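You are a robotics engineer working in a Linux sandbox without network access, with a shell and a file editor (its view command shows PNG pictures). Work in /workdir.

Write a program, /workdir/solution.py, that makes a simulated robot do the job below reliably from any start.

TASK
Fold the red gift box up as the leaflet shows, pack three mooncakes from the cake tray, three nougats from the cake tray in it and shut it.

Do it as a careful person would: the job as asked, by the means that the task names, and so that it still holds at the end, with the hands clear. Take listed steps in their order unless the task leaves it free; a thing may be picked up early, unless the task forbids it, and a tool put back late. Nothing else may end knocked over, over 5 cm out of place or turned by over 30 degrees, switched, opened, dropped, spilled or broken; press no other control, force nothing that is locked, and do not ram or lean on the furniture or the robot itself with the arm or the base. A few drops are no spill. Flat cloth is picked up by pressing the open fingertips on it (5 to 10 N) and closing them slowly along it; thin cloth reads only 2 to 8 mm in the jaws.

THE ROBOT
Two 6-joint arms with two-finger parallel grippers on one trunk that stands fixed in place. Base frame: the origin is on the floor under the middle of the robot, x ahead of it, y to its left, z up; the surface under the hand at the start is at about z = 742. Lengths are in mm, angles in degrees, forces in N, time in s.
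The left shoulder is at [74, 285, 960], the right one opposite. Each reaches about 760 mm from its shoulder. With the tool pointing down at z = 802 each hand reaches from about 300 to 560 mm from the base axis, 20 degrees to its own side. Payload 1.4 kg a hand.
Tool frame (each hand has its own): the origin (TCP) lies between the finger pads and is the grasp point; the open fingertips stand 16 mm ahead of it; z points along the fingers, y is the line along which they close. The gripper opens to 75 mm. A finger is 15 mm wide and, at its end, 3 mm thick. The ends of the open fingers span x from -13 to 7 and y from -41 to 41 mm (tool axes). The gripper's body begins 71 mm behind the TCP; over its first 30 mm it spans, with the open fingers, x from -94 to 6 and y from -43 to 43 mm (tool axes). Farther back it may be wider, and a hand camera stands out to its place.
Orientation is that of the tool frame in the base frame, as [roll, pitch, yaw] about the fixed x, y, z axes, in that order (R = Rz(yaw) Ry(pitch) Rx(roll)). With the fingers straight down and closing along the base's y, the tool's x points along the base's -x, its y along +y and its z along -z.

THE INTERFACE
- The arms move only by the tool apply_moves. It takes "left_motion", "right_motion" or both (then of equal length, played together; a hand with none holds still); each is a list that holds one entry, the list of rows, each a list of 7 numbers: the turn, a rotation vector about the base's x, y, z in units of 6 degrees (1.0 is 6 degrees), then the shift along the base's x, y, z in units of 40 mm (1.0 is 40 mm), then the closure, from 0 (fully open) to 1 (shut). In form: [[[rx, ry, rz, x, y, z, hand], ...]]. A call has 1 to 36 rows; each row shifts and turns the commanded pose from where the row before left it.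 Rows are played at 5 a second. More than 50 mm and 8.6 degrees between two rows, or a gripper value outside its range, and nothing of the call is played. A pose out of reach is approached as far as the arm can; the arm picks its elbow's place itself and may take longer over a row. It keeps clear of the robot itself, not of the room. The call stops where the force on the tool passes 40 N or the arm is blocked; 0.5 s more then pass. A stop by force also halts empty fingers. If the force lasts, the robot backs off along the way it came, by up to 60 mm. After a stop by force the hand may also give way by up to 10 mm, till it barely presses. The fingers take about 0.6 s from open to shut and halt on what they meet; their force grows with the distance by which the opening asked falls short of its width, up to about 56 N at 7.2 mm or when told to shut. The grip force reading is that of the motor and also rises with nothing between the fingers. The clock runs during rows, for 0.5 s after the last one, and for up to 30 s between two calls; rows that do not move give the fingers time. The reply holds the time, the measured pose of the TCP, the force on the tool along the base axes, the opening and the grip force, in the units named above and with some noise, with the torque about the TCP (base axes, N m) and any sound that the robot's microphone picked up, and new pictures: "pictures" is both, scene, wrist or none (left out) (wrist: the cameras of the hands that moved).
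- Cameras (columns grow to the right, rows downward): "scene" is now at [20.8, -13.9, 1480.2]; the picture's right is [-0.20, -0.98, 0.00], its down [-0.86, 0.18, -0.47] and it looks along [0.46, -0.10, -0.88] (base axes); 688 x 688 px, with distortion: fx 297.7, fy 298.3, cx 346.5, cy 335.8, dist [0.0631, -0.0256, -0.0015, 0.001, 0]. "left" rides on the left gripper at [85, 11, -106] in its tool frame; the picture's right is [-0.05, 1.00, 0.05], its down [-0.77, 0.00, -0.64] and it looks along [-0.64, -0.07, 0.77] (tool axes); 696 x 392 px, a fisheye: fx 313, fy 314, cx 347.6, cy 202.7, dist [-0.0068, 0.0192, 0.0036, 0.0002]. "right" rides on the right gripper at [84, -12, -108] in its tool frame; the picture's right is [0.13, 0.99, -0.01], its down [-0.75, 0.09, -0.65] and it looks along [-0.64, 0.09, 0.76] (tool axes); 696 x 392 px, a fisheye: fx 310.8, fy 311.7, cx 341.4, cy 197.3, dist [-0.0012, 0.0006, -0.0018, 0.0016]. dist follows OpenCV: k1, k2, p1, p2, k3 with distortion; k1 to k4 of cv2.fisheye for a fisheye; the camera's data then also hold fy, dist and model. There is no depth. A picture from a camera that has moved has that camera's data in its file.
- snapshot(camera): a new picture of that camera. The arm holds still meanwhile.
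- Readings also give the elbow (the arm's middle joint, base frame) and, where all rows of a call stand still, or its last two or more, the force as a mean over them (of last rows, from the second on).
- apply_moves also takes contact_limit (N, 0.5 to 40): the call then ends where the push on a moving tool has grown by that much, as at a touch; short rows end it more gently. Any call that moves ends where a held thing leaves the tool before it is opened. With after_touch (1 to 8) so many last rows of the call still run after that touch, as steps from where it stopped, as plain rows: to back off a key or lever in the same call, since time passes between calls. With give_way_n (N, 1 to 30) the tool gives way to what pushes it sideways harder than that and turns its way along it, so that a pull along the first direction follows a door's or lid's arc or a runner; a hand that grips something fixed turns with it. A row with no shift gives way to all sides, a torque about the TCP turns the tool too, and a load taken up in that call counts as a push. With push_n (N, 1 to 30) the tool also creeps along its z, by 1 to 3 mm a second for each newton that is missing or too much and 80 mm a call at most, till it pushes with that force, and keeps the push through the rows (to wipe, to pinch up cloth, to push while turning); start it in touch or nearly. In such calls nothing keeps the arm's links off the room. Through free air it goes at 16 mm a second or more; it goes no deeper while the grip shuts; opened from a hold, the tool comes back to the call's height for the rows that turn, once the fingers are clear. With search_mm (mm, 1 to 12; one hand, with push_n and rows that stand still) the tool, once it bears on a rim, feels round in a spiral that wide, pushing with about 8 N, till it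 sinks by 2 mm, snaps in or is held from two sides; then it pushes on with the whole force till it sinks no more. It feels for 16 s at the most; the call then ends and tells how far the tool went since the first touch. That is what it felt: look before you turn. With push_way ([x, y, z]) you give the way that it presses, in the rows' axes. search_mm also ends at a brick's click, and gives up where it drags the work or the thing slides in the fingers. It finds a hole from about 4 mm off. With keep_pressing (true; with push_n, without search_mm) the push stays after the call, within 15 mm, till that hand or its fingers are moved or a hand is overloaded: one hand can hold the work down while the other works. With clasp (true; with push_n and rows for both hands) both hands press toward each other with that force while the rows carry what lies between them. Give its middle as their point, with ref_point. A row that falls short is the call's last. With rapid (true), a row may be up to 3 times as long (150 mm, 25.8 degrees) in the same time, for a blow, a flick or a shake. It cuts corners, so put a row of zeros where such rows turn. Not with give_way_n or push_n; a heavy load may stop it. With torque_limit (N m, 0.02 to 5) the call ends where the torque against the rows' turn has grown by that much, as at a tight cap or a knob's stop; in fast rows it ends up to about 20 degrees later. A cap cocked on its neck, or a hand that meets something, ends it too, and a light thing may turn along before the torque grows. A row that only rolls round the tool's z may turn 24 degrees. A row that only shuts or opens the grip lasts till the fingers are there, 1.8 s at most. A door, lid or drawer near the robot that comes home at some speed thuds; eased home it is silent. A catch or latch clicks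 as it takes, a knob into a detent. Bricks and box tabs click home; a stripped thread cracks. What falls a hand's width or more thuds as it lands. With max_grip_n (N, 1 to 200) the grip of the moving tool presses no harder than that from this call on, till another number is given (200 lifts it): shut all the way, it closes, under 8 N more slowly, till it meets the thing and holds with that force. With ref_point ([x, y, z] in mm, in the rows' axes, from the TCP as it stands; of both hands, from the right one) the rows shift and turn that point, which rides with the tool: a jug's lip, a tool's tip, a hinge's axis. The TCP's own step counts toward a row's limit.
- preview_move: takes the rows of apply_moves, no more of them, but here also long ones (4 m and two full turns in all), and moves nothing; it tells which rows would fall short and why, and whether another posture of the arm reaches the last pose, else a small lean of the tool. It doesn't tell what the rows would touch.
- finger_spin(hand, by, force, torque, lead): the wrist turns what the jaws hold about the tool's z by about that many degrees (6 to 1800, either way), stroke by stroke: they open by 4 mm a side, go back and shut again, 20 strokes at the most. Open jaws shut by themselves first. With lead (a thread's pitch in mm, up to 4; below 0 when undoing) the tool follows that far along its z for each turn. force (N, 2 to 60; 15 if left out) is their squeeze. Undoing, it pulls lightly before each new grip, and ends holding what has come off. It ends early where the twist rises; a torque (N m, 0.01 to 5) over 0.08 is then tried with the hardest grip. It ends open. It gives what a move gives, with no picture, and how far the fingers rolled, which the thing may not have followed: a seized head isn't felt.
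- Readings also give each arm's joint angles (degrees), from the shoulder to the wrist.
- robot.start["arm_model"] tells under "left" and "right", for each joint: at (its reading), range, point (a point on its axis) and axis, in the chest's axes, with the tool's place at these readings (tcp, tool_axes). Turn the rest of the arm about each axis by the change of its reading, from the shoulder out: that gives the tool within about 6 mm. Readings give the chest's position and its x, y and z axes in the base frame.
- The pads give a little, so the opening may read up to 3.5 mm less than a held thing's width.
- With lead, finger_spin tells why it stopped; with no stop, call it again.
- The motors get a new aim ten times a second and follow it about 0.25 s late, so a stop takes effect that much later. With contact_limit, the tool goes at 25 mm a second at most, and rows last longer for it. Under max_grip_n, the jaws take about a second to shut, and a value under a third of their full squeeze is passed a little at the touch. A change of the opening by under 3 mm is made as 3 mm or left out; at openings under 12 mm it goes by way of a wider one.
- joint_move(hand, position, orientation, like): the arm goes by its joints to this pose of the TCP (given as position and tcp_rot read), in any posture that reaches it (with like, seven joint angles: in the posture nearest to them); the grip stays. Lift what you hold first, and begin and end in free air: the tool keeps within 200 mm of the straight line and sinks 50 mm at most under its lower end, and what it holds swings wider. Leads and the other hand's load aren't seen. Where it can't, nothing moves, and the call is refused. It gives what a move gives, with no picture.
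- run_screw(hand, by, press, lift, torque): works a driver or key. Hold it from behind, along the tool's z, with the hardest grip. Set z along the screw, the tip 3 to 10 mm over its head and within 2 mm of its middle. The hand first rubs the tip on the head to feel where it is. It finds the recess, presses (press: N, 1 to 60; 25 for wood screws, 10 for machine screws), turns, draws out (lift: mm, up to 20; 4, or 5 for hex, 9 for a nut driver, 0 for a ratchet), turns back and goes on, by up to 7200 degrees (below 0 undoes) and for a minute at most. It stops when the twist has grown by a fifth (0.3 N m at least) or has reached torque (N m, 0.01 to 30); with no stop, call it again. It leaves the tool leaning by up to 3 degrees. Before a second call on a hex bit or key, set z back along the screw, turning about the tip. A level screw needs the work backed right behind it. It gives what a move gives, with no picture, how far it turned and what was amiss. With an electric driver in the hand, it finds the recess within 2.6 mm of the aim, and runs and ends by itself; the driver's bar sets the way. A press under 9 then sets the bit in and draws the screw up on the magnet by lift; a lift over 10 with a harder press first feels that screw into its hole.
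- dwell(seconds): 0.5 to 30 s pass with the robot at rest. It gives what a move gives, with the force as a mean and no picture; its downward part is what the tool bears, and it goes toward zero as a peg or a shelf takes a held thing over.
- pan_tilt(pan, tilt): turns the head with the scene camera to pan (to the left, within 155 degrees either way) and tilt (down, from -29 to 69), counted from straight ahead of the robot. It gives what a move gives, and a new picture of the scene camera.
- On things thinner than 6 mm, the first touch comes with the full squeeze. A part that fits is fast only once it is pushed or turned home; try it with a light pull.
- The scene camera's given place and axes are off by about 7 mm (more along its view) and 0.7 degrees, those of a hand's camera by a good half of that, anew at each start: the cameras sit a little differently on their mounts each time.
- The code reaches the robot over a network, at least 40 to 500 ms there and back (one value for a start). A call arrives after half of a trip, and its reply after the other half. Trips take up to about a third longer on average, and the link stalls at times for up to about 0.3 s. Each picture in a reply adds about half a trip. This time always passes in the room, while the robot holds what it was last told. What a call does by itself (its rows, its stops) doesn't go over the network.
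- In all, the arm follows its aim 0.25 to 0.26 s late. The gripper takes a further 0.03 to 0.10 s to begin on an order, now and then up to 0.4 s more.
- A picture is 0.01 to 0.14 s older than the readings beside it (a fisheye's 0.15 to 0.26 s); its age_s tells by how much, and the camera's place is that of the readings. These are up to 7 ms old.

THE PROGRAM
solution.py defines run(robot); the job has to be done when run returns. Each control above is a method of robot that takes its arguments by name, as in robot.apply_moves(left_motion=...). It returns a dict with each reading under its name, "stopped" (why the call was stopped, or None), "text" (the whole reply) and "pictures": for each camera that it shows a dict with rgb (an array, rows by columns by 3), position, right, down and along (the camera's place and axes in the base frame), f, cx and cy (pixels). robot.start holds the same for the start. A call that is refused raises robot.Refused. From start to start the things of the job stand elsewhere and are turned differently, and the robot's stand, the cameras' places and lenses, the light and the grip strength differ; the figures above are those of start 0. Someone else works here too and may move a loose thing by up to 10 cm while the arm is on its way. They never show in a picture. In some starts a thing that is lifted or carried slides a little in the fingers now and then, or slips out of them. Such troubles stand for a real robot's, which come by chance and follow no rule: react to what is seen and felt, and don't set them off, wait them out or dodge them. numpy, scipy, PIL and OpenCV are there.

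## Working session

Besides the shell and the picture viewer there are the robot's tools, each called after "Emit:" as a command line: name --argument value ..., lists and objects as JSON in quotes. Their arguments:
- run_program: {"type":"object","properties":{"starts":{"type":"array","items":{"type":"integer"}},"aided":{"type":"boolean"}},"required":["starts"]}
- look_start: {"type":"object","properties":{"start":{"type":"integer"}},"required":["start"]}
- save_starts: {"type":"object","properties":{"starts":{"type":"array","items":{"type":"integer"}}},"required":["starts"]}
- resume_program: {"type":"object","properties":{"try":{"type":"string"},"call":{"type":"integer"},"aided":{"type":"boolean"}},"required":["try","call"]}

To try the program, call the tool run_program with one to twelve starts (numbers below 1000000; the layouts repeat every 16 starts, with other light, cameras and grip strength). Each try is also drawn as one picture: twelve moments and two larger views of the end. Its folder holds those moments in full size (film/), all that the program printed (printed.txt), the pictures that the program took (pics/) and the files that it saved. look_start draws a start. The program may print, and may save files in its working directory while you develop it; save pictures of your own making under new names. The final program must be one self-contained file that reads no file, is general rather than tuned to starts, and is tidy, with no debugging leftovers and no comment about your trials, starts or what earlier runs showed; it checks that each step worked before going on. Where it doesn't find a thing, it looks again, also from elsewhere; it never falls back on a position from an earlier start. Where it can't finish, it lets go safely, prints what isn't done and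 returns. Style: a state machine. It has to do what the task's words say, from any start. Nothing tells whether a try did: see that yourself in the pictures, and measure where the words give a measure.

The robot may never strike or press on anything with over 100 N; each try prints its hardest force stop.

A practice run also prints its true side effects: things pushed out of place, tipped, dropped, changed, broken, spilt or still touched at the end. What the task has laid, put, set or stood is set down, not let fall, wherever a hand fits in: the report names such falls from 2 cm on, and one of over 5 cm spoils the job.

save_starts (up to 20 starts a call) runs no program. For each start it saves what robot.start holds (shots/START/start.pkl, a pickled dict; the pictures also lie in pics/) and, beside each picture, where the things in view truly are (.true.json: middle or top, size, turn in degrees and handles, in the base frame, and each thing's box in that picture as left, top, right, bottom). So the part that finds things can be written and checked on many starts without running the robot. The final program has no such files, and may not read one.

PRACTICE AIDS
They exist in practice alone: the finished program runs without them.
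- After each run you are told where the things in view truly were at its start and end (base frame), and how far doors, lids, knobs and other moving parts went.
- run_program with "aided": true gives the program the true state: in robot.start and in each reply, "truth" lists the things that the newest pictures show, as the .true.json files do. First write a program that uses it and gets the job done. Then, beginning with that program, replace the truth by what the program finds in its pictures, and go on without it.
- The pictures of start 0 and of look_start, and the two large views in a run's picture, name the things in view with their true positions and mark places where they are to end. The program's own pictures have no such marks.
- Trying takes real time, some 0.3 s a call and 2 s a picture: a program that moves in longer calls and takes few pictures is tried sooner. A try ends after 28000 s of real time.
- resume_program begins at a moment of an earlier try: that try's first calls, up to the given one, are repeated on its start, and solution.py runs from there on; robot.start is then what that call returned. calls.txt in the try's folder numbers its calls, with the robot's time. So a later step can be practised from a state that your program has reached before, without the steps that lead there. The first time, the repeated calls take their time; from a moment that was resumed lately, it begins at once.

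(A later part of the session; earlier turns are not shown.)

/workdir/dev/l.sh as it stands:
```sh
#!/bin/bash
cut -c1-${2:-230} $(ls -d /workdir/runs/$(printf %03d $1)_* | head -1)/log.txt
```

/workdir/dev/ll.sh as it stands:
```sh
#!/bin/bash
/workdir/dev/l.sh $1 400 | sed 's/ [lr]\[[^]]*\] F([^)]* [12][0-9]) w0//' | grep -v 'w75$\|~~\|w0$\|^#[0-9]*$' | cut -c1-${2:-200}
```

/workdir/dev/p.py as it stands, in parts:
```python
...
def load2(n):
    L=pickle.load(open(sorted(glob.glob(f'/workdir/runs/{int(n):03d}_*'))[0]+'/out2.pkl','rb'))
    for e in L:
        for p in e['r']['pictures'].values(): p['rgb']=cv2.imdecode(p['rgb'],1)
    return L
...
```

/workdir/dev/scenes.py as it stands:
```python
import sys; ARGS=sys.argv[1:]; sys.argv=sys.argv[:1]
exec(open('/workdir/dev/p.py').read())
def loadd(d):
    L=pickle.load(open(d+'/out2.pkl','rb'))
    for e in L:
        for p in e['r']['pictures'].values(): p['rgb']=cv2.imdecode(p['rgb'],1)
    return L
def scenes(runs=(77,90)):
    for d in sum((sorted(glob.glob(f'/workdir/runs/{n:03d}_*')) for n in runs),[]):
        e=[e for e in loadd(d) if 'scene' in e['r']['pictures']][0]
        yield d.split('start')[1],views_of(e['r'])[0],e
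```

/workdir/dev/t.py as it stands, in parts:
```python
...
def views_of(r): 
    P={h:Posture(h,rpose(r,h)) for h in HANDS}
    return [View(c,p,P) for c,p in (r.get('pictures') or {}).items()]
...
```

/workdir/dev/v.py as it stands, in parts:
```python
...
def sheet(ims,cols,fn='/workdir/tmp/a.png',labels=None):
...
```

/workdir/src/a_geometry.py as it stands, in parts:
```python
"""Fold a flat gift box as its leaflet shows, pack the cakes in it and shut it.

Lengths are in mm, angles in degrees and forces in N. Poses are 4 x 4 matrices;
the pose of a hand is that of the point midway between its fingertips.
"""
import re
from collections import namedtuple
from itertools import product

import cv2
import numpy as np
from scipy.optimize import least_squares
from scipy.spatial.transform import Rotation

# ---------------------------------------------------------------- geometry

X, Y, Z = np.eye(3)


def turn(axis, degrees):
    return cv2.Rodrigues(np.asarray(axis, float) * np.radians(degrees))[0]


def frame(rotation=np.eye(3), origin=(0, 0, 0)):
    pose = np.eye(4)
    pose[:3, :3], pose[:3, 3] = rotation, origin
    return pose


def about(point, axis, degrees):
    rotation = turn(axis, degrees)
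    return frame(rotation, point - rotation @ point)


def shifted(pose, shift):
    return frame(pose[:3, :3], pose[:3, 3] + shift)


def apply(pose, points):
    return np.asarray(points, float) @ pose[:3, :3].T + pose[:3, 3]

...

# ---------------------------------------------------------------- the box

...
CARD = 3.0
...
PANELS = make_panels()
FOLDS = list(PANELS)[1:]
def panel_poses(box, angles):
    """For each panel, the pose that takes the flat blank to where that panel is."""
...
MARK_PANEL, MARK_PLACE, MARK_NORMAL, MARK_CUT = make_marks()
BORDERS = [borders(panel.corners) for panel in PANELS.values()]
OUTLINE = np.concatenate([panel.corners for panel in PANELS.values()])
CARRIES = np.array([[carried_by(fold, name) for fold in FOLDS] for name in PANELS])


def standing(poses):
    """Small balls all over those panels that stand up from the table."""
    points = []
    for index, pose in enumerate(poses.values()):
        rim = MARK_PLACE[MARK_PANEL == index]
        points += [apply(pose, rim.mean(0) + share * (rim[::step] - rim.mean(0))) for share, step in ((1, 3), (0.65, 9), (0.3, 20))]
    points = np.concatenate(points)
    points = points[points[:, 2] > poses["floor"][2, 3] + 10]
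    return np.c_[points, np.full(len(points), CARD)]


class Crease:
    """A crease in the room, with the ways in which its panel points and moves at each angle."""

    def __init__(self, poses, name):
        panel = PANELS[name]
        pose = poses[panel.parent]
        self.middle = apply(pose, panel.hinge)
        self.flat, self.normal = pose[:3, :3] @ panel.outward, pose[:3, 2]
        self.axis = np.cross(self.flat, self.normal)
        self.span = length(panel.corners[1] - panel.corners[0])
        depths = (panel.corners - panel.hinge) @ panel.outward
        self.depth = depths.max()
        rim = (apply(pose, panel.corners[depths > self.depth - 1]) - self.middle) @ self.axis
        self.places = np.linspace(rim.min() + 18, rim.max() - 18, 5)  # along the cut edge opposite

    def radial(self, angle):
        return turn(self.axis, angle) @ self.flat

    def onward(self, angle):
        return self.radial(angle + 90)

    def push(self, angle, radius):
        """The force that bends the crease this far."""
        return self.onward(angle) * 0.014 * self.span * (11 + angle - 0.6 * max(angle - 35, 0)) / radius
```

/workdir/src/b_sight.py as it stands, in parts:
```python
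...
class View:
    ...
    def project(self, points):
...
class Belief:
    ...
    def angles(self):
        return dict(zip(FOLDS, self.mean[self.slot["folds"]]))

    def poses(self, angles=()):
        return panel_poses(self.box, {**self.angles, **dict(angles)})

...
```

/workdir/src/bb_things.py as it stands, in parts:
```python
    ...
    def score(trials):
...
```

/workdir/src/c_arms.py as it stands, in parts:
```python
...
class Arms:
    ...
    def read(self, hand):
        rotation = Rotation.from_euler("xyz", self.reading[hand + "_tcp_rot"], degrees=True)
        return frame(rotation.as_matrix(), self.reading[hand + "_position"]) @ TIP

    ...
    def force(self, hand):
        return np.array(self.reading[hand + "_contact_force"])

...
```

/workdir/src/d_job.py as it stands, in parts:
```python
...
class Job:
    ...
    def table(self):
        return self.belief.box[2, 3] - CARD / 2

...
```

View /workdir/tmp/a.png

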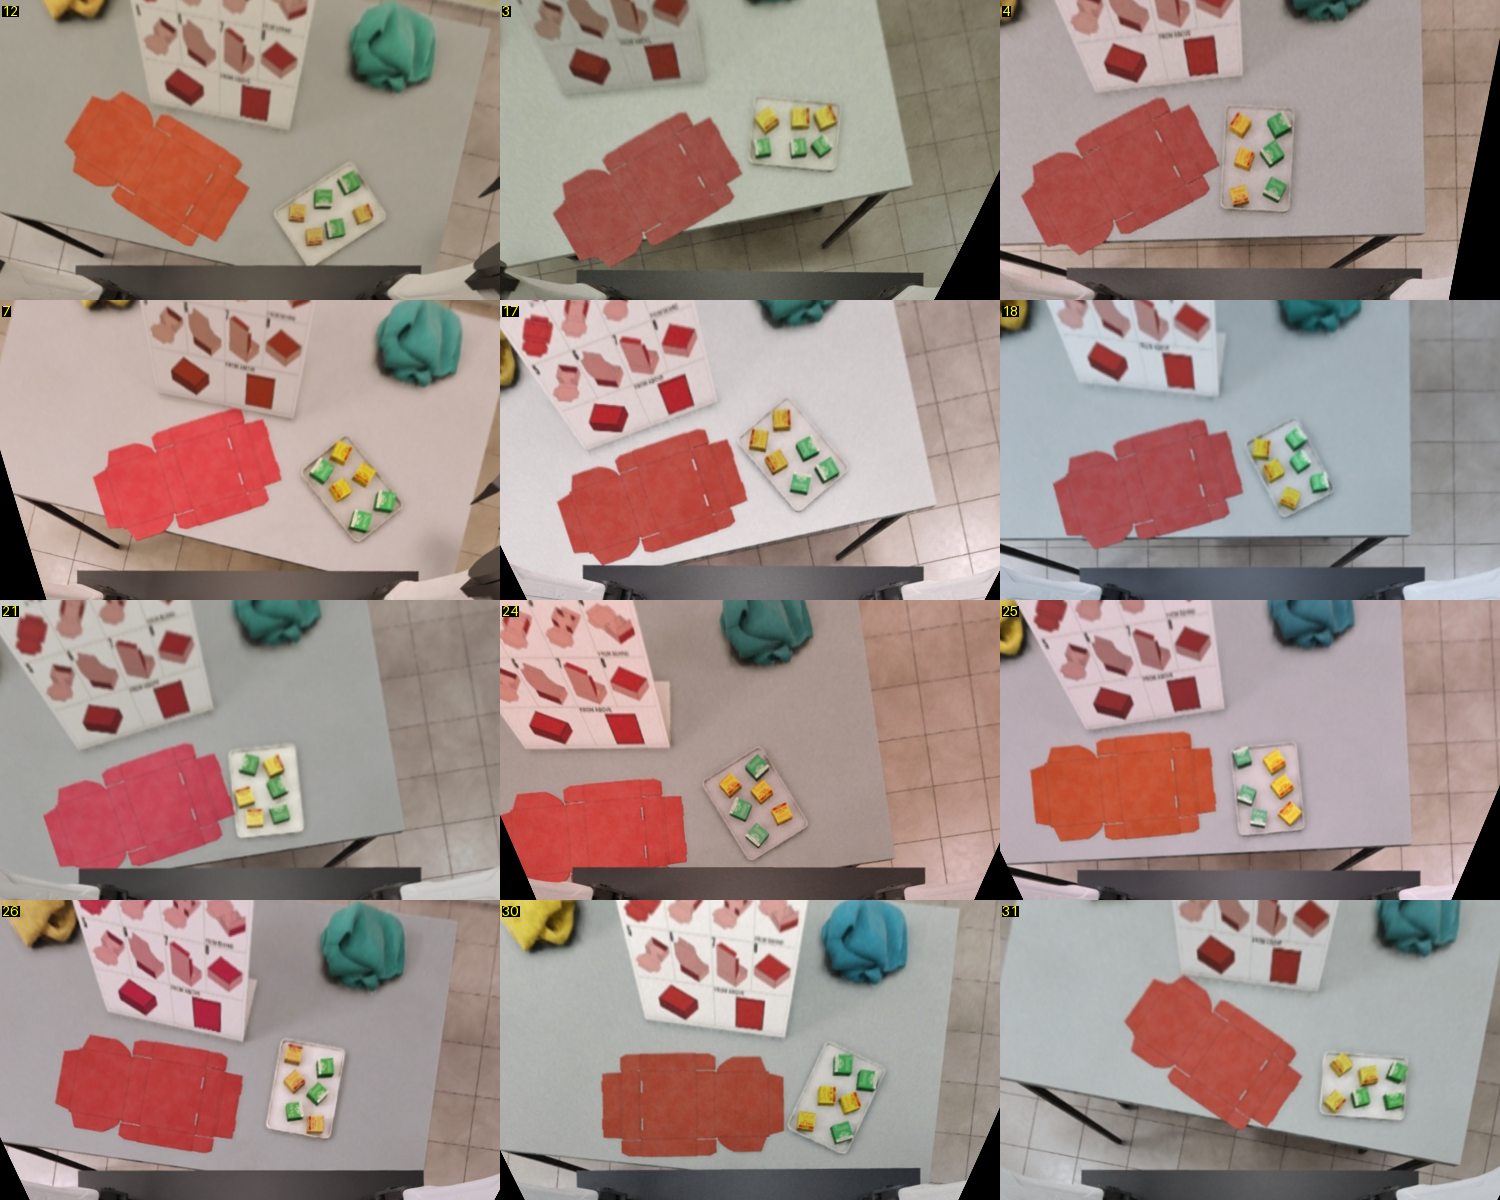

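```bash
cd /workdir && ls runs/071_start0; cat dev/e6.py; for r in 66 67 68 71; do echo == $r; head -3 runs/0${r}_start0/calls.txt | cut -c1-100 >/dev/null; dev/ll.sh $r 150 | head -48; done
```

```text
calls.txt
cp248.pkl
cp272.pkl
cp289.pkl
cp291.pkl
film
film.png
log.txt
out2.pkl
pics
printed.txt
solution.py
def on_lid(crease, along, spin, wall, lid, overlap, room=0, down=0):
    angle = wall + lid
    end = crease.middle + along*crease.axis + 53.3 * crease.radial(wall) + 163 * crease.radial(angle)
    slope = max(angle, 64)
    point = end - overlap * crease.radial(slope) - (4.5 + room) * crease.onward(slope)
    R = turn(crease.axis, -np.interp(angle,(70,180),(40,28))) @ attitude(bearing(crease.flat)+spin, np.interp(angle,(70,180),(18,0)))
    return Goal(frame(R, point), 0, (room == 0) * (1.5*crease.onward(angle) + 0.5*(angle>70) * crease.radial(angle)) - down*Z)




def main(j):
    A=j.arms; B=j.belief; crease=Crease(B.poses(),'back wall')
    p=A.pose('right'); A.move(20,right=[Goal(p),Goal(shifted(p,30*Z)),Goal(shifted(p,(-20,-120,60)))])
    g=on_lid(crease,0,-90,90,90,18).pose
    q=frame(turn(crease.axis,22)@g[:3,:3],g[:3,3]-3*Z)
    A.move(left=[Goal(g,0,-4*Z),Goal(q,0,-4*Z)])
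    for d in (8,12,16,20,25,30):
        A.move(left=[Goal(shifted(q,-4*Z),0,-d*Z)]); A.wait(2)
    A.view('right'); A.wait(10)
    A.move(10,left=[Goal(q),Goal(shifted(q,25*Z))]); A.wait(3); A.view('right')
== 66
   fit s1.00 l1.00 r1.00 [394.9 115.5 743.1  -7.6] fw=54 wt=12 iw=20 ls=76 lfe=83 lbe=83 rs=79 rfe=84 rbe=96
   plan right [0] 0 hold (0, 65) (45, 20, -60) 7
#243 l[-1.0 67.0 13.5] F(0 -0 1) w0 r[-1.2 -171.8 100.0] F(-2 -2 0) w63 rbe=96 fw=52 ls=77 rs=79
#247 r[-0.2 -172.5 85.2] F(0 -0 1) w63
#248 r[0.2 -163.4 84.6] F(-5 -4 0) w63 iw=22 wt=13 rfe=86
#249 r[5.5 -112.1 90.5] F(4 4 1) w63 iw=25 wt=17 fw=79 rfe=87 lfe=86
#250 r[5.2 -90.4 84.1] F(-6 -6 0) w63 iw=28 wt=19 fw=90 rfe=92 lfe=94
#251 r[5.4 -82.5 75.5] F(-1 -6 4) w63 iw=44 wt=18 fw=92 rfe=97 lfe=95
#252 r[5.3 -80.3 68.6] F(2 -3 7) w63 wt=19 iw=55 fw=91 rfe=96
#253 r[5.7 -80.1 60.4] F(3 0 8) w63 iw=68 rfe=94 lfe=94
#254 r[5.4 -77.9 55.2] F(2 -3 11) w60 wt=23 iw=71 lfe=95
#255 r[5.1 -76.8 51.2] F(2 -2 12) w56 wt=21 iw=79 lfe=94
#256 r[5.3 -73.8 45.7] F(0 -4 13) w48 wt=23 iw=86 rfe=93 lfe=93
#257 r[5.0 -71.2 41.9] F(2 -3 13) w40 wt=25 iw=91
#258 r[4.9 -70.4 37.5] F(-1 -3 14) w35 wt=27 iw=96 rfe=92 lfe=92
#259 r[4.7 -72.3 35.1] F(4 0 17) w32 wt=28 iw=102 fw=90 rfe=90 lfe=90
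#260 r[4.0 -74.9 34.1] F(3 -2 20) w26 wt=27 iw=109
#262 r[2.7 -79.1 26.2] F(1 -2 10) w17 iw=119 wt=42
#263 l[-2.2 64.8 4.6] F(-1 0 2) w0 r[3.1 -81.9 25.1] F(-6 -6 1) w11 !stopped in row 1 (right hand): the held thing left the tool; the commanded pose i
<run_path>.Trouble: stopped in row 1 (right hand): the held thing left the tool; the commanded pose is now the measured one
run:1034 main:1047 roll_front:942 stroke:886 move:614
== end @263 t=504
== 67
  z787.7 w8.8 g20 [3.2 3.3 0.8] fw=90.5 wt=56.2 iw=122.2 []
  z787.7 w8.2 g38 [4.3 3.5 1.5] fw=90.5 wt=57.5 iw=121.9 []
  z787.7 w8.2 g38 [4.2 3.1 2.7] fw=90.5 wt=57.6 iw=121.8 []
  z787.7 w8.2 g38 [4.2 3.7 1. ] fw=90.5 wt=57.7 iw=121.7 []
  z787.2 w8.2 g38 [5.1 3.7 5.2] fw=90.5 wt=57.8 iw=121.5 []
  z786.7 w8.3 g38 [5.7 3.8 7.9] fw=90.5 wt=58.0 iw=121.3 []
  z785.3 w8.3 g38 [-2.2 -2.9 13.5] fw=90.5 wt=58.3 iw=121.1 []
  z785.1 w8.3 g39 [ 3.3  3.2 15.8] fw=90.5 wt=58.4 iw=121.0 []
  z784.5 w8.3 g38 [ 2.9  0.7 19.2] fw=90.5 wt=58.5 iw=120.9 []
  z783.8 w8.3 g38 [ 1.4 -1.5 22. ] fw=90.5 wt=58.8 iw=120.7 []
  z782.0 w8.3 g39 [ 1.1 -1.5 26.2] fw=90.5 wt=58.9 iw=120.6 []
  z766.9 w20.5 g1 [-3.1 -1.4  1.8] fw=89.6 wt=51.5 iw=114.6 []
  z765.8 w30.6 g0 [3.6 3.5 0.3] fw=89.2 wt=48.6 iw=110.9 ls=87.5 []
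== end @263 t=504
== 68
   fit s1.00 l1.00 r1.00 [394.9 115.6 743.2  -7.6] fw=53 wt=12 iw=20 ls=76 lfe=83 lbe=83 rs=79 rfe=84 rbe=96
   plan right [-50] 22 hold (0, 65) (45, 12, 0) 4
#243 l[-1.7 66.9 12.9] F(2 1 1) w0 r[50.0 -171.3 100.6] F(-0 1 1) w63 rbe=96 rfe=86 ls=77 fw=52
#247 r[49.5 -172.7 83.6] F(0 -1 2) w63
#248 r[50.3 -162.9 83.8] F(-4 -4 0) w63 iw=23 wt=14
#249 r[54.6 -111.3 91.1] F(-4 -4 -1) w63 iw=24 wt=16 rfe=87 fw=80 ls=76
#250 r[54.3 -90.5 84.2] F(-1 -3 2) w63 iw=28 wt=19 rfe=93 fw=91
#251 r[53.8 -83.4 76.2] F(-3 -8 5) w63 iw=44 wt=18 rfe=97 fw=92 rs=79
#252 r[53.8 -81.3 68.3] F(2 -1 8) w63 rfe=96 wt=19 iw=57 fw=91
#253 r[53.8 -80.7 60.1] F(4 1 7) w63 rfe=95 iw=71
#254 r[53.4 -78.9 55.7] F(-1 -4 12) w60 wt=22 iw=72
#255 r[53.4 -77.8 51.1] F(-0 -4 13) w56 rfe=94 iw=80 rs=80
#256 r[53.3 -75.5 45.6] F(-1 -4 12) w48 rfe=93 wt=23 iw=88 rs=81
#257 r[53.7 -71.6 41.8] F(-3 -4 14) w40 rfe=92 wt=25 iw=92 rs=82
#258 r[53.8 -70.4 38.5] F(2 0 16) w35 wt=26 iw=96
#259 r[53.9 -72.3 36.2] F(2 1 18) w32 iw=102 fw=90 rs=83
#260 r[53.3 -75.1 34.9] F(1 -1 22) w27 rfe=90 iw=108 rs=84
#262 r[53.2 -80.1 27.0] F(-0 -1 11) w17 wt=43 iw=119 rs=87
#263 l[-2.0 65.6 3.0] F(-1 1 6) w0 r[54.3 -83.2 25.7] F(-0 0 -0) w10 !stopped in row 1 (right hand): the held thing left the tool; the commanded pose 
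T stopped in row 1 (right hand): the held thing left the tool; the commanded pose is now the measured one
== rolled @263 t=503
13.688243123766092 (-88, Stance(spin=-60, lean=30, toward=60))
#265 l[-15.4 49.1 77.2] F(-2 1 -0) w0 !left hand out of reach, approached as far as the arm can: row 8 (row 8: the arm would meet the other arm; short
<run_path>.Trouble: a hand fell short of its goal
run:1035 main:1072 travel:649 move:614
== end @265 t=507
== 71
   slide [('left', ((0, 65), Stance(spin=0, lean=0, toward=0)))]
#239 l[-1.3 65.1 17.7] F(-0 -0 1) w0 rbe=96 rs=79 ls=77 fw=52 rfe=86
#242 rgb=(385, 71, 744, -9, 0) fw=50
#243 rgb=(383, 68, 744, -9, 0)
#244 l[-6.2 -0.5 20.9] F(-1 0 -2) w0 lfe=80
   fit s1.00 l0.99 r1.00 [380.5  58.6 743.2 -10.5] fw=52 wt=12 iw=20 ls=76 lfe=83 lbe=83 rs=79 rfe=84 rbe=96
== slid @248 t=483
   plan right [55] 11 hold (-25, 65) (0, 20, -60) 8
#249 l[-24.9 65.1 19.3] F(-1 -2 2) w0 r[-55.7 -172.2 100.8] F(0 0 1) w62
#253 r[-54.9 -172.9 85.1] F(0 1 2) w62
#254 r[-55.3 -162.3 84.5] F(-2 -2 0) w62 iw=23 wt=13 fw=52
#255 r[-50.5 -111.1 89.9] F(-3 -3 0) w62 iw=24 wt=16 lfe=87 fw=80 ls=76
#256 r[-50.4 -90.5 84.3] F(-2 -4 1) w62 iw=28 wt=19 lfe=94 fw=91
#257 r[-50.7 -83.0 76.1] F(-2 -6 6) w62 iw=46 wt=17 lfe=95 fw=92
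#258 r[-50.9 -81.3 67.0] F(1 -4 10) w62 iw=61 lfe=94 fw=91 ls=77
#259 r[-50.5 -81.1 60.2] F(1 -2 9) w62 wt=16 iw=73 ls=78
#260 r[-50.7 -79.5 54.6] F(1 -4 16) w59 wt=19 iw=78 ls=79
#261 r[-50.9 -78.6 50.3] F(2 -4 17) w55 lfe=92 wt=18 iw=87 ls=80
#262 r[-51.1 -76.2 45.7] F(2 -4 17) w48 wt=21 iw=90 ls=81
#263 r[-51.7 -71.3 41.6] F(1 -3 18) w40 wt=23 iw=93 ls=82
#264 r[-51.9 -70.3 38.0] F(2 -2 19) w36 iw=98 wt=24
#265 r[-52.0 -72.9 34.5] F(3 -1 19) w32 lfe=91 iw=105 wt=25 fw=90 ls=83
#266 r[-52.6 -76.0 33.1] F(2 -4 24) w25 lfe=90 wt=29 iw=111 ls=84
#267 iw=118 wt=39 ls=87
#268 l[-26.3 63.4 4.3] F(1 -0 2) w0 r[-53.5 -79.7 23.5] F(-0 -0 -0) w17 !stopped in row 1 (right hand): the held thing left the tool; the commanded po
#269 r[-53.4 -80.9 23.4] F(3 2 1) w13 iw=123 wt=48
#270 r[-53.9 -83.1 24.5] F(-5 -5 2) w12 iw=122 wt=50 ls=88
#271 r[-55.3 -82.8 26.1] F(-5 -4 3) w12
#272 r[-54.4 -84.5 26.2] F(0 0 2) w10 wt=54
== pitched @272 t=522
#273 r[-55.5 -83.7 24.9] F(1 -1 6) w10 iw=121 wt=55
#274 r[-55.7 -83.8 24.4] F(4 -1 9) w10 rgb=(383, 68, 744, -10, 0) wt=56
#275 r[-56.4 -84.0 23.9] F(0 -2 10) w10 iw=120 wt=58
#276 r[-56.4 -83.9 23.6] F(2 -2 12) w10
#277 r[-56.0 -84.3 22.9] F(0 -2 14) w9
#278 r[-56.0 -84.6 22.4] F(-3 -3 18) w9 wt=59
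#279 l[-26.5 62.9 4.3] F(-1 -0 2) w0 r[-55.7 -84.9 24.8] F(0 -1 6) w9 !stopped in row 1 (right hand): the held thing left the tool; the commanded pose
#280 r[-55.8 -85.7 19.3] F(-3 -1 25) w9 iw=113 wt=67
#281 r[-56.6 -85.8 18.4] F(-1 -3 26) w9 iw=108 wt=72
#282 r[-57.0 -86.3 17.1] F(0 -1 28) w9 !heard: click, click iw=101 wt=80 ls=89
#283 r[-56.8 -86.7 16.2] F(-3 -2 29) w9
#284 r[-57.2 -87.2 14.8] F(-0 -1 30) w9
#285 r[-58.1 -87.6 13.2] F(2 -0 30) w9
#286 r[-58.1 -87.7 12.8] F(-3 -3 32) w9 iw=100
#287 wt=81
#289 iw=99
== down @289 t=539
#290 r[-56.4 -89.5 67.5] F(-3 -2 -1) w30 wt=83 iw=96
```

```bash
cd /workdir && for r in 71 55 73 80; do echo "=== $r"; sed -n '/^STATE=/,$p' runs/0${r}_start0/solution.py | tail -n +2 | cut -c1-220 | head -42; done; echo; grep -n -A22 "def roll_front\|def on_knee\|def bend_knee" runs/055_start0/solution.py | cut -c1-200 | head -70; dev/ll.sh 55 150 | head -40
```

```text
=== 71
def main(j):
    A=j.arms
    for n,a in (('front wall',54),('wall top',12),('inner wall',20)): j.belief.expect_fold(n,a)
    j.slide(shifted(j.belief.box,(-15,-65,0)),FLOOR_SPOTS)
    SPY.mark('slid')
    crease=Crease(j.belief.poses(), "front wall")
    S=((54,32,62),(72,45,62,3,1),(82,56,62,3,2),(90,66+0,62,2.5,3),(91,80,62,1,4))+ROLL[6:-3]
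    ways=[]
    for hand, al, side in product(HANDS, (55,75), (1, -1)):
        rotation = attitude(bearing(side * crease.axis)); along=-al*side
        goals = [on_roll(crease, along, rotation, *stage) for stage in S[::3]]
        goals[0] = goals[0]._replace(pose=shifted(goals[0].pose, 12 * crease.flat))
        goals.append(Goal(frame(attitude(bearing(side * crease.axis),-24),crease.middle+along*crease.axis+10*Z),10))
        ways.append(Way(0.2*al, hand, goals, (along, rotation)))
    way = j.team_up(ways, FLOOR_SPOTS, {"front wall": 90, "inner wall": 90})
    j.stroke(way.goals[:1])
    def go(g):
        try: j.stroke([g], 10)
        except Trouble as e:
            if 'held thing' not in str(e): raise
    for s in S:
        go(on_roll(crease,*way.choice,*s))
        for _ in range(8):
            if A.force(j.actor)[2] > 22: A.wait(3)
    along,R=way.choice
    def astride(z,w,pitch,down=0): return Goal(frame(R@turn(Y,-pitch),crease.middle+along*crease.axis+z*Z+(1.5-w/2)*crease.flat),w,-down*Z)
    for s in ((25,12,0),(25,12,-12),(25,12,-24),(25,9,-24)): go(astride(*s))
    SPY.mark('pitched')
    for z in np.arange(20,-14,-2.):
        go(astride(z,9,-24))
        if A.force(j.actor)[2]>31: break
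    A.wait(3); A.view('right'); A.view('scene'); SPY.mark('down')
    p=A.pose('right'); A.move(20,right=[Goal(p,30),Goal(p,30),Goal(shifted(p,60*Z),30)]); A.view('right')
=== 55
def main(j):
    j.roll_front()
=== 73
SP=[(x,y) for x in (-75,-40,0,40,75) for y in (152,190,230)]
def main(j):
    for n in ('right lid wing','left lid wing','lid flap'):
        j.fold_flat_panel(n,SP,168); SPY.mark(n)
=== 80
def on_lid(crease, along, spin, wall, lid, overlap, room=0, down=0):
    angle = wall + lid
    end = crease.middle + along*crease.axis + 53.3 * crease.radial(wall) + 163 * crease.radial(angle)
    slope = max(angle, 64)
    point = end - overlap * crease.radial(slope) - (4.5 + room) * crease.onward(slope)
    R = turn(crease.axis, -np.interp(angle,(70,180),(40,28))) @ attitude(bearing(crease.flat)+spin, np.interp(angle,(70,180),(18,0)))
    return Goal(frame(R, point), 0, (room == 0) * (1.5*crease.onward(angle) + 0.5*(angle>70) * crease.radial(angle)) - down*Z)


def team(j,ways,S):
    global HOLD,presses
    HOLD=12
    def presses(hand,boxes,spots,load):
        return [Way(.5*p+.05*abs(sp[0])+abs(l-32),hand,[Goal(boxes[0]@frame(turn(X,l)@attitude(s,p),sp),0,-load*Z)],(sp,l,s,p)) for sp in spots for l in (25,32,40) for s in (0,180) for p in (0,12,24)]
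    A=j.arms; B=j.belief
    ob=np.concatenate([standing(B.poses({'back wall':s[0],'lid':s[1]})) for s in S]); ob=ob[ob[:,2]>j.table+70]
    for h in HANDS: say(h,len(cheapest([w for w in ways if w.hand==h],99)),len(cheapest(presses(h,[B.box],[(x,-81,54.6) for x in (-80,-55,-30,0,30,55,80)],12),999,ob)))
    w,j.hold=pair_up(ways,B.box,[(x,-81,54.6) for x in (-80,-55,-30,0,30,55,80)],ob)
    say(w.hand,w.choice,w.cost,j.hold.choice,j.hold.cost)
    j.actor, holder, press = w.hand, j.hold.hand, j.hold.goals[0]
    A.travel(j.headroom, **{way.hand: raised(Goal(*way.goals[0][:2]),15) for way in (w, j.hold)})
    j.hold.goals[0] = raised(press, A.touch(**{holder: press})[holder])
    return w
def main(j):
    A=j.arms; B=j.belief
    j.fold_flat_panel('lid flap',[(x,y) for x in (-25,0,25) for y in (152,190,230)],142)
    SPY.mark('flap')
    lift(j); shut(j)
def lift(j):
    A=j.arms; B=j.belief
    S=[(0,0,0),(0,10,0),(0,20,0),(5,27,0),(15,30,2),(30,32,8),(48,32,15),(66,32,22),(80,32,22),(90,34,18)]
    def lc(wall):
        c=Crease(B.poses({'back wall':0}),'lid'); c.middle=Crease(B.poses({'back wall':wall}),'lid').middle; return c
    ways=[]
    for hand,al,side,pitch in product(HANDS,(-30,0,30),(1,-1),(0,12)):
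        h=Hook(al,side,6,pitch,72,72)
        ways.append(Way(.1*abs(al)+.8*pitch,hand,[beside_panel(lc(0),h,12)]+[on_panel(lc(w),h,w+l,o) for w,l,o in S[::3]],h))
    h=team(j,ways,S).choice
    z=A.touch(**{j.actor:beside_panel(lc(0),h,12)})[j.actor]
    for w,l,o in S: j.stroke([raised(on_panel(lc(w),h,w+l,o),z)],12)
    A.wait(6); A.view('scene'); A.view('left'); A.view('right')
    j.stroke([on_panel(lc(w),h,w+l,o,0) for w,l,o in [(80,28,18),(65,22,18),(50,16,18),(40,12,15),(40,12,-30)]],20)

934:    def roll_front(self):
935-        crease = Crease(self.belief.poses(), "inner wall")
936-
937-        def path(hook):
938-            return [on_front(crease, hook, *stage) for stage in ((0, 12), (0, 30), (0, 48), (0, 66), (3, 82), (20, 88), (40, 90), (60, 90), (80, 90), (93, 92),
939-                                                                 (90, 112), (85, 130), (78, 145))]
940-
941-        hook = self.take_flat(crease, path, FLOOR_SPOTS, {"front wall": 90, "inner wall": 90})
942-        for part in (path(hook)[:10], path(hook)[10:]):
943-            for goal in part:
944-                self.stroke([goal], 10)
945-                self.arms.view(self.actor)
946-            self.arms.wait(6)
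947-        self.stroke([Goal(on_front(crease, hook, *stage).pose) for stage in ((70, 120), (60, 90), (50, 60, -15))], 12)
948-        for stage in ((10, 60, 100), (10, 60, 78, 2), (20, 50, 68, 4), (30, 40, 56, 4), (30, 35, 44, 4), (28, 12, 34, 3), (24, 2, 25, 2), (16, 0, 20), (8, 0, 20), (3, -3, 20)):
949-            self.stroke([astride_front(crease, hook, *stage)], 10, 1)
950-            self.arms.view(self.actor)
951-        end = astride_front(crease, hook, 16, 9, 20)
952-        self.stroke([end, end, raised(end, 55)], 20)
953-        for name in ("front wall", "wall top", "inner wall"):
954-            self.belief.expect_fold(name, 90)
955-        self.let_go()
956-        self.survey("front wall", "left side", "right side")
   plan right [0, -1, 6, 0, 72] 16 hold (0, 65) (45, 20, -60) 7
#172 l[0.9 64.1 13.9] F(-2 0 1) w0 r[0.3 -166.5 16.9] F(-0 0 -0) w72 rbe=96 rfe=86
#177 r[0.4 -165.6 5.3] F(3 1 -2) w72
#178 r[0.2 -166.8 2.9] F(5 2 3) w72
#179 r[-0.2 -166.6 2.3] F(4 1 7) w72
#180 r[0.9 -157.0 7.7] F(4 -8 -1) w73 fw=2
#181 r[2.2 -144.5 37.9] F(-6 -17 5) w73 rgb=(395, 112, 744, -7, 0) iw=21 wt=17 fw=0
#182 r[0.4 -162.2 24.0] F(-2 -1 2) w72 iw=6 wt=3
#183 r[-0.4 -165.4 3.8] F(-2 -1 2) w72
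#184 r[-0.4 -156.3 4.2] F(4 -5 2) w73
#186 r[-0.4 -154.0 16.8] F(2 -5 -2) w72 iw=11 wt=8 fw=2
#188 r[-0.8 -149.5 30.9] F(-2 -8 0) w70 rgb=(395, 113, 744, -7, 0) iw=16 wt=13 fw=6
#190 r[-1.2 -148.1 41.0] F(-6 -11 3) w55 iw=23 wt=19 fw=7
#192 r[2.1 -125.9 48.5] F(-4 -6 2) w38 iw=44 wt=34 fw=9
#194 r[2.3 -109.6 61.2] F(6 0 0) w26 iw=47 wt=42 fw=24
#196 r[2.4 -87.2 69.9] F(-8 -9 2) w25 iw=45 wt=44 fw=44
#198 r[2.5 -64.0 70.3] F(-7 -8 3) w25 wt=46 fw=62
#200 r[4.7 -42.6 65.9] F(6 4 8) w25 wt=45 fw=77 rfe=100 lfe=103
#201 fw=78 rfe=101 lfe=104
#202 r[6.2 -25.2 57.5] F(-1 -2 9) w25 wt=44 fw=92 rfe=125 lfe=128
#204 wt=45 rfe=126 lfe=129
#205 r[5.2 -25.7 53.1] F(2 -0 22) w25 fw=94 rfe=128 lfe=132
#207 r[2.3 -30.4 48.2] F(0 -2 28) w25
#209 r[0.9 -33.7 44.7] F(3 1 32) w25 wt=46
#211 wt=48 fw=93 rfe=129
#212 r[-1.6 -88.7 108.0] F(8 6 -0) w25 iw=24 wt=26 fw=53 lfe=81 rfe=86
#213 r[-1.6 -111.7 99.3] F(-3 -2 -2) w70
#215 r[1.1 -112.7 76.4] F(-6 -4 0) w70
#217 r[1.6 -104.6 65.4] F(-2 -2 -1) w70
#219 r[1.5 -95.2 54.1] F(-5 -3 0) w70
#221 r[1.6 -93.5 41.6] F(0 -1 0) w67
#223 r[0.0 -88.2 33.3] F(-4 -6 2) w40 fw=66 lfe=83
#225 r[-0.6 -86.8 26.8] F(3 1 5) w26 wt=25 fw=75 lfe=86
#227 r[-1.0 -96.2 25.1] F(-6 -7 11) w18 wt=22 fw=70 iw=25 lfe=84
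#229 r[-1.0 -98.7 27.8] F(2 0 11) w11 wt=20 fw=71 iw=17
#231 r[-0.9 -92.6 30.2] F(3 -1 17) w6 wt=10 fw=80 iw=10 rfe=87 lfe=87
#233 r[0.7 -89.1 70.6] F(-5 -5 -0) w25 iw=19 wt=12 fw=71 rfe=86 lfe=84
#234 l[-1.8 69.0 15.2] F(2 -0 -2) w0 rgb=(397, 125, 744, -7, 0) iw=20 fw=60 lfe=81
#235 l[-168.9 309.2 168.5] F(2 0 0) w75 r[-80.9 -315.5 166.7] F(2 2 0) w75 rgb=(397, 126, 744, -7, 0)
   scan front wall 68.0
```

```bash
cd /workdir && grep -n -A13 "^def on_front" runs/064_start0/solution.py | cut -c1-200; grep -n -A3 "^ROLL\|^KNEE" runs/064_start0/solution.py | cut -c1-260; grep -n -A12 "def roll_front" runs/064_start0/solution.py | cut -c1-200;  dev/ll.sh 64 120 | head -24; sed -n '/^STATE=/,$p' runs/065_start0/solution.py | tail -n +2 | cut -c1-200; dev/ll.sh 65 120 | head -20; grep -n -A9 "^def on_front" runs/055_start0/solution.py | cut -c1-200
```

```text
779:def on_front(crease, hook, wall, knee, inward, down, overlap=12):
780-    """As on_panel for the inner wall, which the front wall carries and the two creases between them bend by `knee`."""
781-    goal = on_panel(crease, hook, wall + knee, overlap, overhang=np.interp(wall + knee, (95, 125, 215, 260), (6, 0, 0, 13)))
782-    root = 53.1 * crease.radial(wall) + 6.8 * crease.radial(wall + max(knee / 2, knee - 30)) - 59.9 * crease.flat
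783-    return Goal(shifted(goal.pose, root), goal.opening, -inward * crease.flat - down * Z)
784-
785-
786-def astride_front(crease, hook, inside, outside, height, down=0):
787-    """The goal of fingers that stand this far inside and outside the front wall's crease."""
788-    point = crease.middle + hook.along * crease.axis + ((outside - inside) / 2 - 59.9) * crease.flat + height * Z
789-    return Goal(frame(attitude(bearing(crease.axis * hook.side), hook.pitch), point), inside + outside, -down * Z)
790-
791-
792-# ---------------------------------------------------------------- the job
979:ROLL = ((0, 10, 5, -1, 6), (8, 24, 5, 0, 6), (18, 35, 5, 1, 6), (18, 52, 5.5, 3, 8), (18, 70, 5.5, 3),
980-        (36, 71, 4.5, 3), (54, 72, 3.5, 4), (72, 73, 2, 4.5), (87, 75, 1, 4.5),
981-        (88, 90, 0, 5), (88, 104, 0, 5), (88, 112, 0, 5), (88, 120, 0, 5), (88, 128, 0, 5), (88, 136, -1, 5), (89, 145, -2, 5, 14),
982-        (90, 158, -4, 4, 15), (90, 170, -6, 2, 15), (90, 180, -7, 1, 15), (90, 180, -11, 1, 15))
933:    def roll_front(self):
934-        crease = Crease(self.belief.poses(), "inner wall")
935-
936-        def path(hook):
937-            return [on_front(crease, hook, *stage) for stage in ROLL]
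938-
939-        hook = self.take_flat(crease, (-22, 0, 22), path, FLOOR_SPOTS, {"front wall": 90, "inner wall": 90})
940-        for goal in path(hook):
941-            self.stroke([goal], 10)
942-            for _ in range(15):
943-                if self.arms.force(self.actor)[2] > 20:
944-                    self.arms.wait(2)
945-        self.arms.view(self.actor)
   plan right [0, -1, 6, 12, 72] 33 hold (0, 65) (45, 30, -80) 10
#172 l[1.0 65.0 13.4] F(-5 -0 2) w0 r[0.3 -166.8 17.6] F(-1 0 0) w72 rbe=96 rfe=86
#177 r[0.5 -166.3 4.9] F(-0 -0 2) w72
#178 r[0.4 -167.0 4.0] F(2 1 8) w72
#179 r[1.2 -157.0 9.3] F(-4 -13 -1) w73 fw=2
#180 r[2.1 -144.9 38.6] F(-8 -18 5) w73 rgb=(395, 112, 744, -7, 0) iw=21 wt=16 fw=0
#181 r[-0.6 -170.5 23.7] F(2 2 -1) w72 iw=6 wt=2
#182 r[0.2 -169.7 4.4] F(1 2 4) w72
#183 r[0.9 -157.0 8.5] F(-3 -8 1) w72 iw=7 wt=4
#184 r[1.0 -150.9 32.5] F(0 -6 -1) w72 iw=13 wt=10 fw=7
#185 r[1.0 -137.8 53.7] F(-2 -6 1) w65 iw=22 wt=18 fw=16
#186 r[1.7 -123.3 56.4] F(-6 -8 2) w51 iw=28 wt=47 fw=8
#187 r[2.3 -112.2 57.7] F(-4 -5 2) w35 iw=27 wt=66 fw=9
#188 r[2.6 -96.3 72.6] F(-2 -4 -0) w25 iw=24 wt=72 fw=24
#189 r[4.4 -68.4 80.7] F(-3 -3 0) w25 fw=7 iw=10 wt=35
#190 r[3.2 -49.4 77.6] F(-5 -7 0) w25
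#191 r[0.4 -34.9 68.8] F(-2 -2 0) w25 ls=72 rs=73
#192 r[-1.9 -37.1 54.2] F(1 1 0) w25
#193 r[-2.4 -38.6 43.6] F(1 2 1) w25
#194 r[-2.2 -38.7 37.0] F(-5 -7 1) w25
#195 r[-2.4 -40.8 32.3] F(0 1 0) w25
#196 r[-2.8 -43.6 25.4] F(4 4 -1) w25
#197 r[-3.8 -51.7 21.4] F(-4 -5 0) w25
#198 r[-3.4 -62.5 18.7] F(4 4 -1) w25
def main(j):
    for n,a in (('front wall',1),('wall top',32),('inner wall',16)): j.belief.expect_fold(n,a)
    j.roll_front()
   plan right [0] 0 hold (0, 65) (45, 20, -60) 8
#193 l[-4.2 65.8 15.2] F(-1 0 1) w0 r[-0.4 -227.2 42.6] F(-1 0 -0) w62 rbe=96 fw=1 ls=72 rs=73
#197 r[-0.3 -227.1 27.4] F(-1 -1 1) w62
#198 r[0.2 -217.6 27.0] F(-3 -3 1) w62 wt=33
#199 r[0.9 -198.0 40.9] F(1 -2 -0) w62 iw=22 wt=46 fw=4
#200 r[1.6 -176.7 58.4] F(-1 -1 -2) w62 iw=24 wt=52 fw=15 rfe=86
#201 r[2.2 -158.3 72.4] F(-4 -5 -1) w62 iw=25 wt=54 fw=27
#202 r[2.6 -135.0 79.8] F(-3 -4 1) w62 iw=26 wt=56 fw=42
#203 r[2.6 -108.3 79.2] F(-5 -6 0) w62 iw=27 wt=57 fw=60
#204 r[2.7 -87.9 71.8] F(-4 -7 3) w62 wt=58 fw=75 rfe=96 lfe=98
#205 r[3.5 -76.9 62.4] F(-5 -4 6) w62 iw=28 wt=57 fw=87 rfe=115 lfe=118
#206 r[3.9 -68.7 54.6] F(1 -0 11) w59 iw=29 fw=94 rfe=128 lfe=130
#207 r[3.5 -66.9 53.0] F(2 1 14) w56 iw=31 wt=56 lfe=131
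#208 r[2.6 -63.1 51.1] F(1 0 18) w48 iw=33 fw=93
#209 r[2.2 -63.9 49.8] F(0 -3 24) w42 iw=34 lfe=130
#213 wt=57
#214 fw=92
#221 lfe=129
#225 r[0.5 -67.2 47.6] F(-0 -5 27) w39 iw=37 wt=55
#227 iw=38
779:def on_front(crease, hook, wall, knee, overlap=11):
780-    """As on_panel for the inner wall, which the front wall carries and the two creases between them bend by `knee`."""
781-    goal = on_panel(crease, hook, wall + knee, overlap)
782-    root = 53.1 * crease.radial(wall) + 6.8 * crease.radial(wall + max(knee / 2, knee - 30)) - 59.9 * crease.flat
783-    force = -4.5 * crease.radial(wall) if wall else goal.force
784-    return Goal(shifted(goal.pose, root), goal.opening, force)
785-
786-
787-def astride_front(crease, hook, inside, outside, height, down=0):
788-    """The goal of fingers that stand this far inside and outside the front wall's crease."""
```

```bash
cd /workdir && python - <<'E'
s=open('src/a_geometry.py').read()
head='''"""Fold a flat gift box as its leaflet shows, pack the cakes in it and shut it.

Lengths are in mm, angles in degrees and forces in N. Poses are 4 x 4 matrices;
the pose of a hand is that of the point midway between its fingertips.
Most of the geometry also takes stacks of poses, points or angles.
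"""
import re
from collections import Counter, namedtuple
from functools import partial, reduce
from itertools import islice, product

import cv2
import numpy as np
from scipy.optimize import least_squares
from scipy.spatial.distance import cdist
from scipy.spatial.transform import Rotation


class Trouble(Exception):
    """A step did not go as planned."""


# ---------------------------------------------------------------- geometry

X, Y, Z = np.eye(3)


def dot(vectors, others):
    return (vectors * others).sum(-1)


def length(vectors):
    return np.linalg.norm(vectors, axis=-1)


def scaled(factors, vectors):
    return np.asarray(factors, float)[..., None] * vectors


def unit(vectors):
    return scaled(1 / np.maximum(length(vectors), 1e-9), vectors)


def heading(degrees):
    return scaled(np.cos(np.radians(degrees)), X) + scaled(np.sin(np.radians(degrees)), Y)


def bearing(vectors):
    return np.degrees(np.arctan2(vectors[..., 1], vectors[..., 0]))


def wrapped(degrees, period=360):
    return (degrees + period / 2) % period - period / 2


def turn(axis, degrees):
    vectors = scaled(degrees, axis)
    return Rotation.from_rotvec(vectors.reshape(-1, 3), degrees=True).as_matrix().reshape(*vectors.shape, 3)


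def frame(rotation=np.eye(3), origin=(0, 0, 0)):
    pose = np.tile(np.eye(4), (*np.broadcast_shapes(rotation.shape[:-2], np.shape(origin)[:-1]), 1, 1))
    pose[..., :3, :3], pose[..., :3, 3] = rotation, origin
    return pose


def about(point, axis, degrees):
    return frame(turn(axis, degrees), point) @ frame(origin=-point)


def shifted(pose, shift):
    return frame(origin=shift) @ pose


def apply(pose, points):
    origin = pose[..., None, :3, 3] if np.ndim(points) > 1 else pose[..., :3, 3]
    return np.asarray(points, float) @ np.swapaxes(pose[..., :3, :3], -1, -2) + origin


def between(start, end):
    """The turn (a rotation vector) and the shift from one pose to another."""
    rotation = Rotation.from_matrix(end[:3, :3] @ start[:3, :3].T)
    return rotation.as_rotvec(degrees=True), end[:3, 3] - start[:3, 3]


def blend(start, end, shares):
    """The poses at these shares of the way from one pose to another."""
    spin, shift = between(start, end)
    return frame(turn(spin, shares) @ start[:3, :3], start[:3, 3] + scaled(shares, shift))


def balls_at(points, radius):
    return np.concatenate([points, np.broadcast_to(radius, points.shape[:-1])[..., None]], -1)


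def gap(balls, others):
    """The room between two sets of balls (x, y, z, radius)."""
    distances = cdist(balls[..., :3].reshape(-1, 3), others[:, :3]) - others[:, 3]
    return (distances.min(1, initial=999).reshape(balls.shape[:-1]) - balls[..., 3]).min(-1)


def climb(score, start, spread, count=400, rounds=9):
    """The numbers near `start` that score best, and their score: the best of each round seed the next."""
    random, spread = np.random.default_rng(0), np.asarray(spread, float)
    trials = start + spread * random.uniform(-1, 1, (3 * count, len(start)))
    for number in range(rounds):
        scores = score(trials)
        best = trials[np.argsort(-scores)[:count // 16]]
        steps = spread * 0.25 * 0.65 ** number * random.normal(size=(count, len(start)))
        trials = np.r_[best, np.clip(random.choice(best, count) + steps, start - spread, start + spread)]
    return best[0], scores.max()


# ---------------------------------------------------------------- the arms

HANDS = {"left": 1, "right": -1}
FOOT = {hand: np.array([60.0, 300 * side, 960]) for hand, side in HANDS.items()}
DECK_FRONT, DECK_TOP = 150, 895
TIP = frame(origin=(2, 0, 16))
OPEN = 75.0
JOINT_RANGE = np.array([[-148, 173], [-88, 118], [14, 175], [-88, 88], [2, 178], [-118, 118]])
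JOINT_STIFFNESS = np.array([310, 310, 310, 9.4, 9.4, 9.4]) * 1000 * np.pi / 180  # N mm per degree


def other(hand):
    return "right" if hand == "left" else "left"


def attitude(yaw, pitch=0, roll=0):
    """Fingers down with the camera trailing behind `yaw`; pitch points them ahead, roll to the left."""
    return turn(Z, yaw) @ turn(Y, -pitch) @ turn(X, roll) @ np.diag([-1.0, 1, -1])


def azimuth(hand, point):
    return bearing(point - FOOT[hand])


class Posture:
    """The joints of an arm that put its fingertips at a pose."""

    def __init__(self, hand, pose):
        side, foot, back, fingers = HANDS[hand], FOOT[hand], pose[..., :3, 0], pose[..., :3, 2]
        wrist = apply(pose, (-46, 0, -182.5))
        aim = azimuth(hand, wrist)
        out, across = heading(aim), heading(aim + 90)
        link = unit(fingers - scaled(dot(fingers, across), across))
        shoulder, knuckle = foot + 20 * out, wrist - 74 * link
        span = knuckle - shoulder
        stretch = (dot(span, span) - 264 ** 2 - 252.2 ** 2) / (2 * 264 * 252.2)
        bend = np.arccos(np.clip(stretch, -1, 1))
        lift = np.arctan2(dot(span, out), span @ Z) - np.arctan2(252.2 * np.sin(bend), 264 + 252.2 * np.cos(bend))
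        elbow = shoulder + 264 * (scaled(np.sin(lift), out) + scaled(np.cos(lift), Z))
        slope = np.arctan2(dot(link, out), link @ Z) % (2 * np.pi)
        swing = np.cross(across, link)
        spin = np.arctan2(dot(np.cross(swing, back), fingers), dot(swing, back))
        lift, bend, slope, lean, spin = np.degrees([lift, bend, slope, np.arcsin(dot(fingers, across)), spin])
        self.angles = np.stack([-side * aim, lift, bend + 13.8, slope - lift - bend - 13.8,
                                90 + side * lean, -side * spin], -1)
        self.margin = np.minimum(self.angles - JOINT_RANGE[:, 0], JOINT_RANGE[:, 1] - self.angles).min(-1)
        self.pose = pose
        self.points = np.array([foot + 0 * wrist, shoulder, elbow, knuckle, wrist, wrist])
        self.axes = np.array([Z + 0 * wrist, across, across, across, swing, fingers])

    def displacement(self, offsets):
        """The motion of the hand when each joint turns by its offset."""
        return reduce(np.matmul, about(self.points, self.axes, offsets))

    def torques(self, point, force):
        return dot(np.cross(point - self.points, force), self.axes)

    def led(self, force):
        """The pose to ask of the soft joints so that the fingertips push with a force."""
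        return self.displacement((self.torques(self.pose[..., :3, 3], force).T / JOINT_STIFFNESS).T) @ self.pose

    def weight(self):
        """The torque of the arm's own weight on each joint, in N m."""
        hand = self.torques(apply(self.pose, (-35, 0, -110)), -10 * Z)
        wrist = self.torques(self.points[3], -10 * Z) * [1, 1, 1, 0, 0, 0]
        elbow = self.torques(self.points[2], -12 * Z) * [1, 1, 0, 0, 0, 0]
        return (hand + wrist + elbow) / 1000

    def balls(self, opening):
        """Balls that cover the fingers (8), the hand and its camera (8), the wrist, the forearm and the upper arm."""
        jaw = np.array([(0, 2, -8), (-10, 2, -28), (-12, 6, -55), (-45, 6, -65), (-17, 0, -85), (-70, 0, -85)])
        jaw = jaw + scaled(np.maximum(np.asarray(opening)[..., None] / 2, [0, 0, 0, 0, 22, 22]), Y)
        jaws = apply(self.pose, np.repeat(jaw, 2, -2) * np.tile([(1, 1, 1), (1, -1, 1)], (6, 1)))
        hand = apply(self.pose, [(-46, 0, -120), (-46, 0, -150), (25, 0, -135), (85, 0, -128)])
        shoulder, elbow, knuckle, wrist = self.points[1:5]
        arm = np.stack([wrist - 66 * self.axes[4], wrist, (wrist + knuckle) / 2,
                        *np.linspace(knuckle, elbow + 40 * Z, 7), *np.linspace(elbow, shoulder, 7)[:5]], -2)
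        radii = [*np.repeat([8, 14, 18, 18, 24, 24], 2), 33, 33, 16, 26, 39, 40, 46, 48, 42, 40, 42, 52, 62, 62] + [55] * 5
        return balls_at(np.concatenate([jaws, hand, arm], -2), radii)


def deck_gap(balls):
    """The room between an arm and the deck on which the arms stand."""
    beyond = np.maximum(balls[..., [0, 2]] - (DECK_FRONT, DECK_TOP), 0)
    return (length(beyond) - balls[..., 3]).min(-1)


'''
tail=s[s.index('# ---------------------------------------------------------------- the box'):]
a=tail.index('def standing(poses):'); b=tail.index('class Crease:')
tail=tail[:a]+'''def make_patches():
    """For each panel, points all over it."""
    rims = [MARK_PLACE[MARK_PANEL == index] for index in range(len(PANELS))]
    return [np.concatenate([rim.mean(0) + share * (rim[::step] - rim.mean(0)) for share, step in ((1, 3), (0.65, 9), (0.3, 20))])
            for rim in rims]


PATCHES = make_patches()


def card_balls(poses):
    return balls_at(np.concatenate(list(map(apply, poses.values(), PATCHES))), CARD)


def standing(angles):
    """Small balls, in the box frame, all over those panels that stand up from the table."""
    balls = card_balls(panel_poses(np.eye(4), angles))
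    return balls[balls[:, 2] > 10]


'''+tail[b:]
tail=tail.replace('''    """A crease in the room, with the ways in which its panel points and moves at each angle."""

    def __init__(self, poses, name):
        panel = PANELS[name]
        pose = poses[panel.parent]''','''    """A crease in the box frame, with the ways in which its panel points and moves at each angle."""

    def __init__(self, angles, name):
        panel = PANELS[name]
        pose = panel_poses(np.eye(4), angles)[panel.parent]''').replace('OUTLINE = np.concatenate([panel.corners for panel in PANELS.values()])\n','')
open('src/a_geometry.py','w').write(head+tail)
E
cat > tmp/q.py <<'E'
import time
O={}; exec(open('/workdir/src_old/a_geometry.py').read(),O)
exec(open('/workdir/src/a_geometry.py').read())
r=np.random.default_rng(1)
P=frame(attitude(r.uniform(-90,90,(1000,4)),r.uniform(-20,20,(1000,4)),r.uniform(-20,20,(1000,4))),r.uniform((300,-100,750),(450,200,850),(1000,4,3)))
t=time.time(); p=Posture('left',P); print(time.time()-t); F=r.normal(size=(1000,4,3))*5; l=p.led(F); print(time.time()-t); w=r.uniform(0,75,(1000,4)); b=p.balls(w); print(time.time()-t,b.shape)
e=0
for i in range(50):
    q=O['Posture']('left',P[i,1]); e=max(e,abs(q.angles-p.angles[i,1]).max(),abs(q.led(F[i,1])-l[i,1]).max(),abs(q.balls(w[i,1])-b[i,1]).max(),abs(Posture('left',P[i,1]).weight()-q.weight()).max(),abs(Posture('left',P[i,1]).balls(30)-q.balls(30)).max())
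print(e)
t=time.time()
for i in range(100): Posture('left',P[i,1]).led(F[0,0])
print((time.time()-t)*10,'ms'); t=time.time()
for i in range(100): panel_poses(np.eye(4),dict.fromkeys(FOLDS,3))
print((time.time()-t)*10,'ms'); import scipy; print(scipy.__version__, len(np.concatenate(PATCHES)))
E
python tmp/q.py
```

```text
0.004032135009765625
0.01813030242919922
0.025347232818603516 (1000, 4, 31, 4)
3.410605131648481e-13
0.15510320663452148 ms
0.44423580169677734 ms
1.16.1 620
```

```bash
cd /workdir && cat > tmp/q.py <<'E'
exec(open('/workdir/dev/scenes.py').read())
L=load2(86); ims=[]; lab=[]
for e in L:
    if 'right' in e['r']['pictures'] and len(ims)<12:
        v=views_of(e['r'])[0]; u=v.project(v.postures['right'].pose[:3,3])
        im=cv2.getRectSubPix(v.picture['rgb'],(260,260),(float(u[0]),float(u[1])+10))[::-1,::-1]; ims.append(im.copy()); lab.append(str(e['n']))
sheet(ims,6,labels=lab)
E
mv src/d_job.py tmp/d_job_old.py; python tmp/q.py
```

```text
(no output)
```

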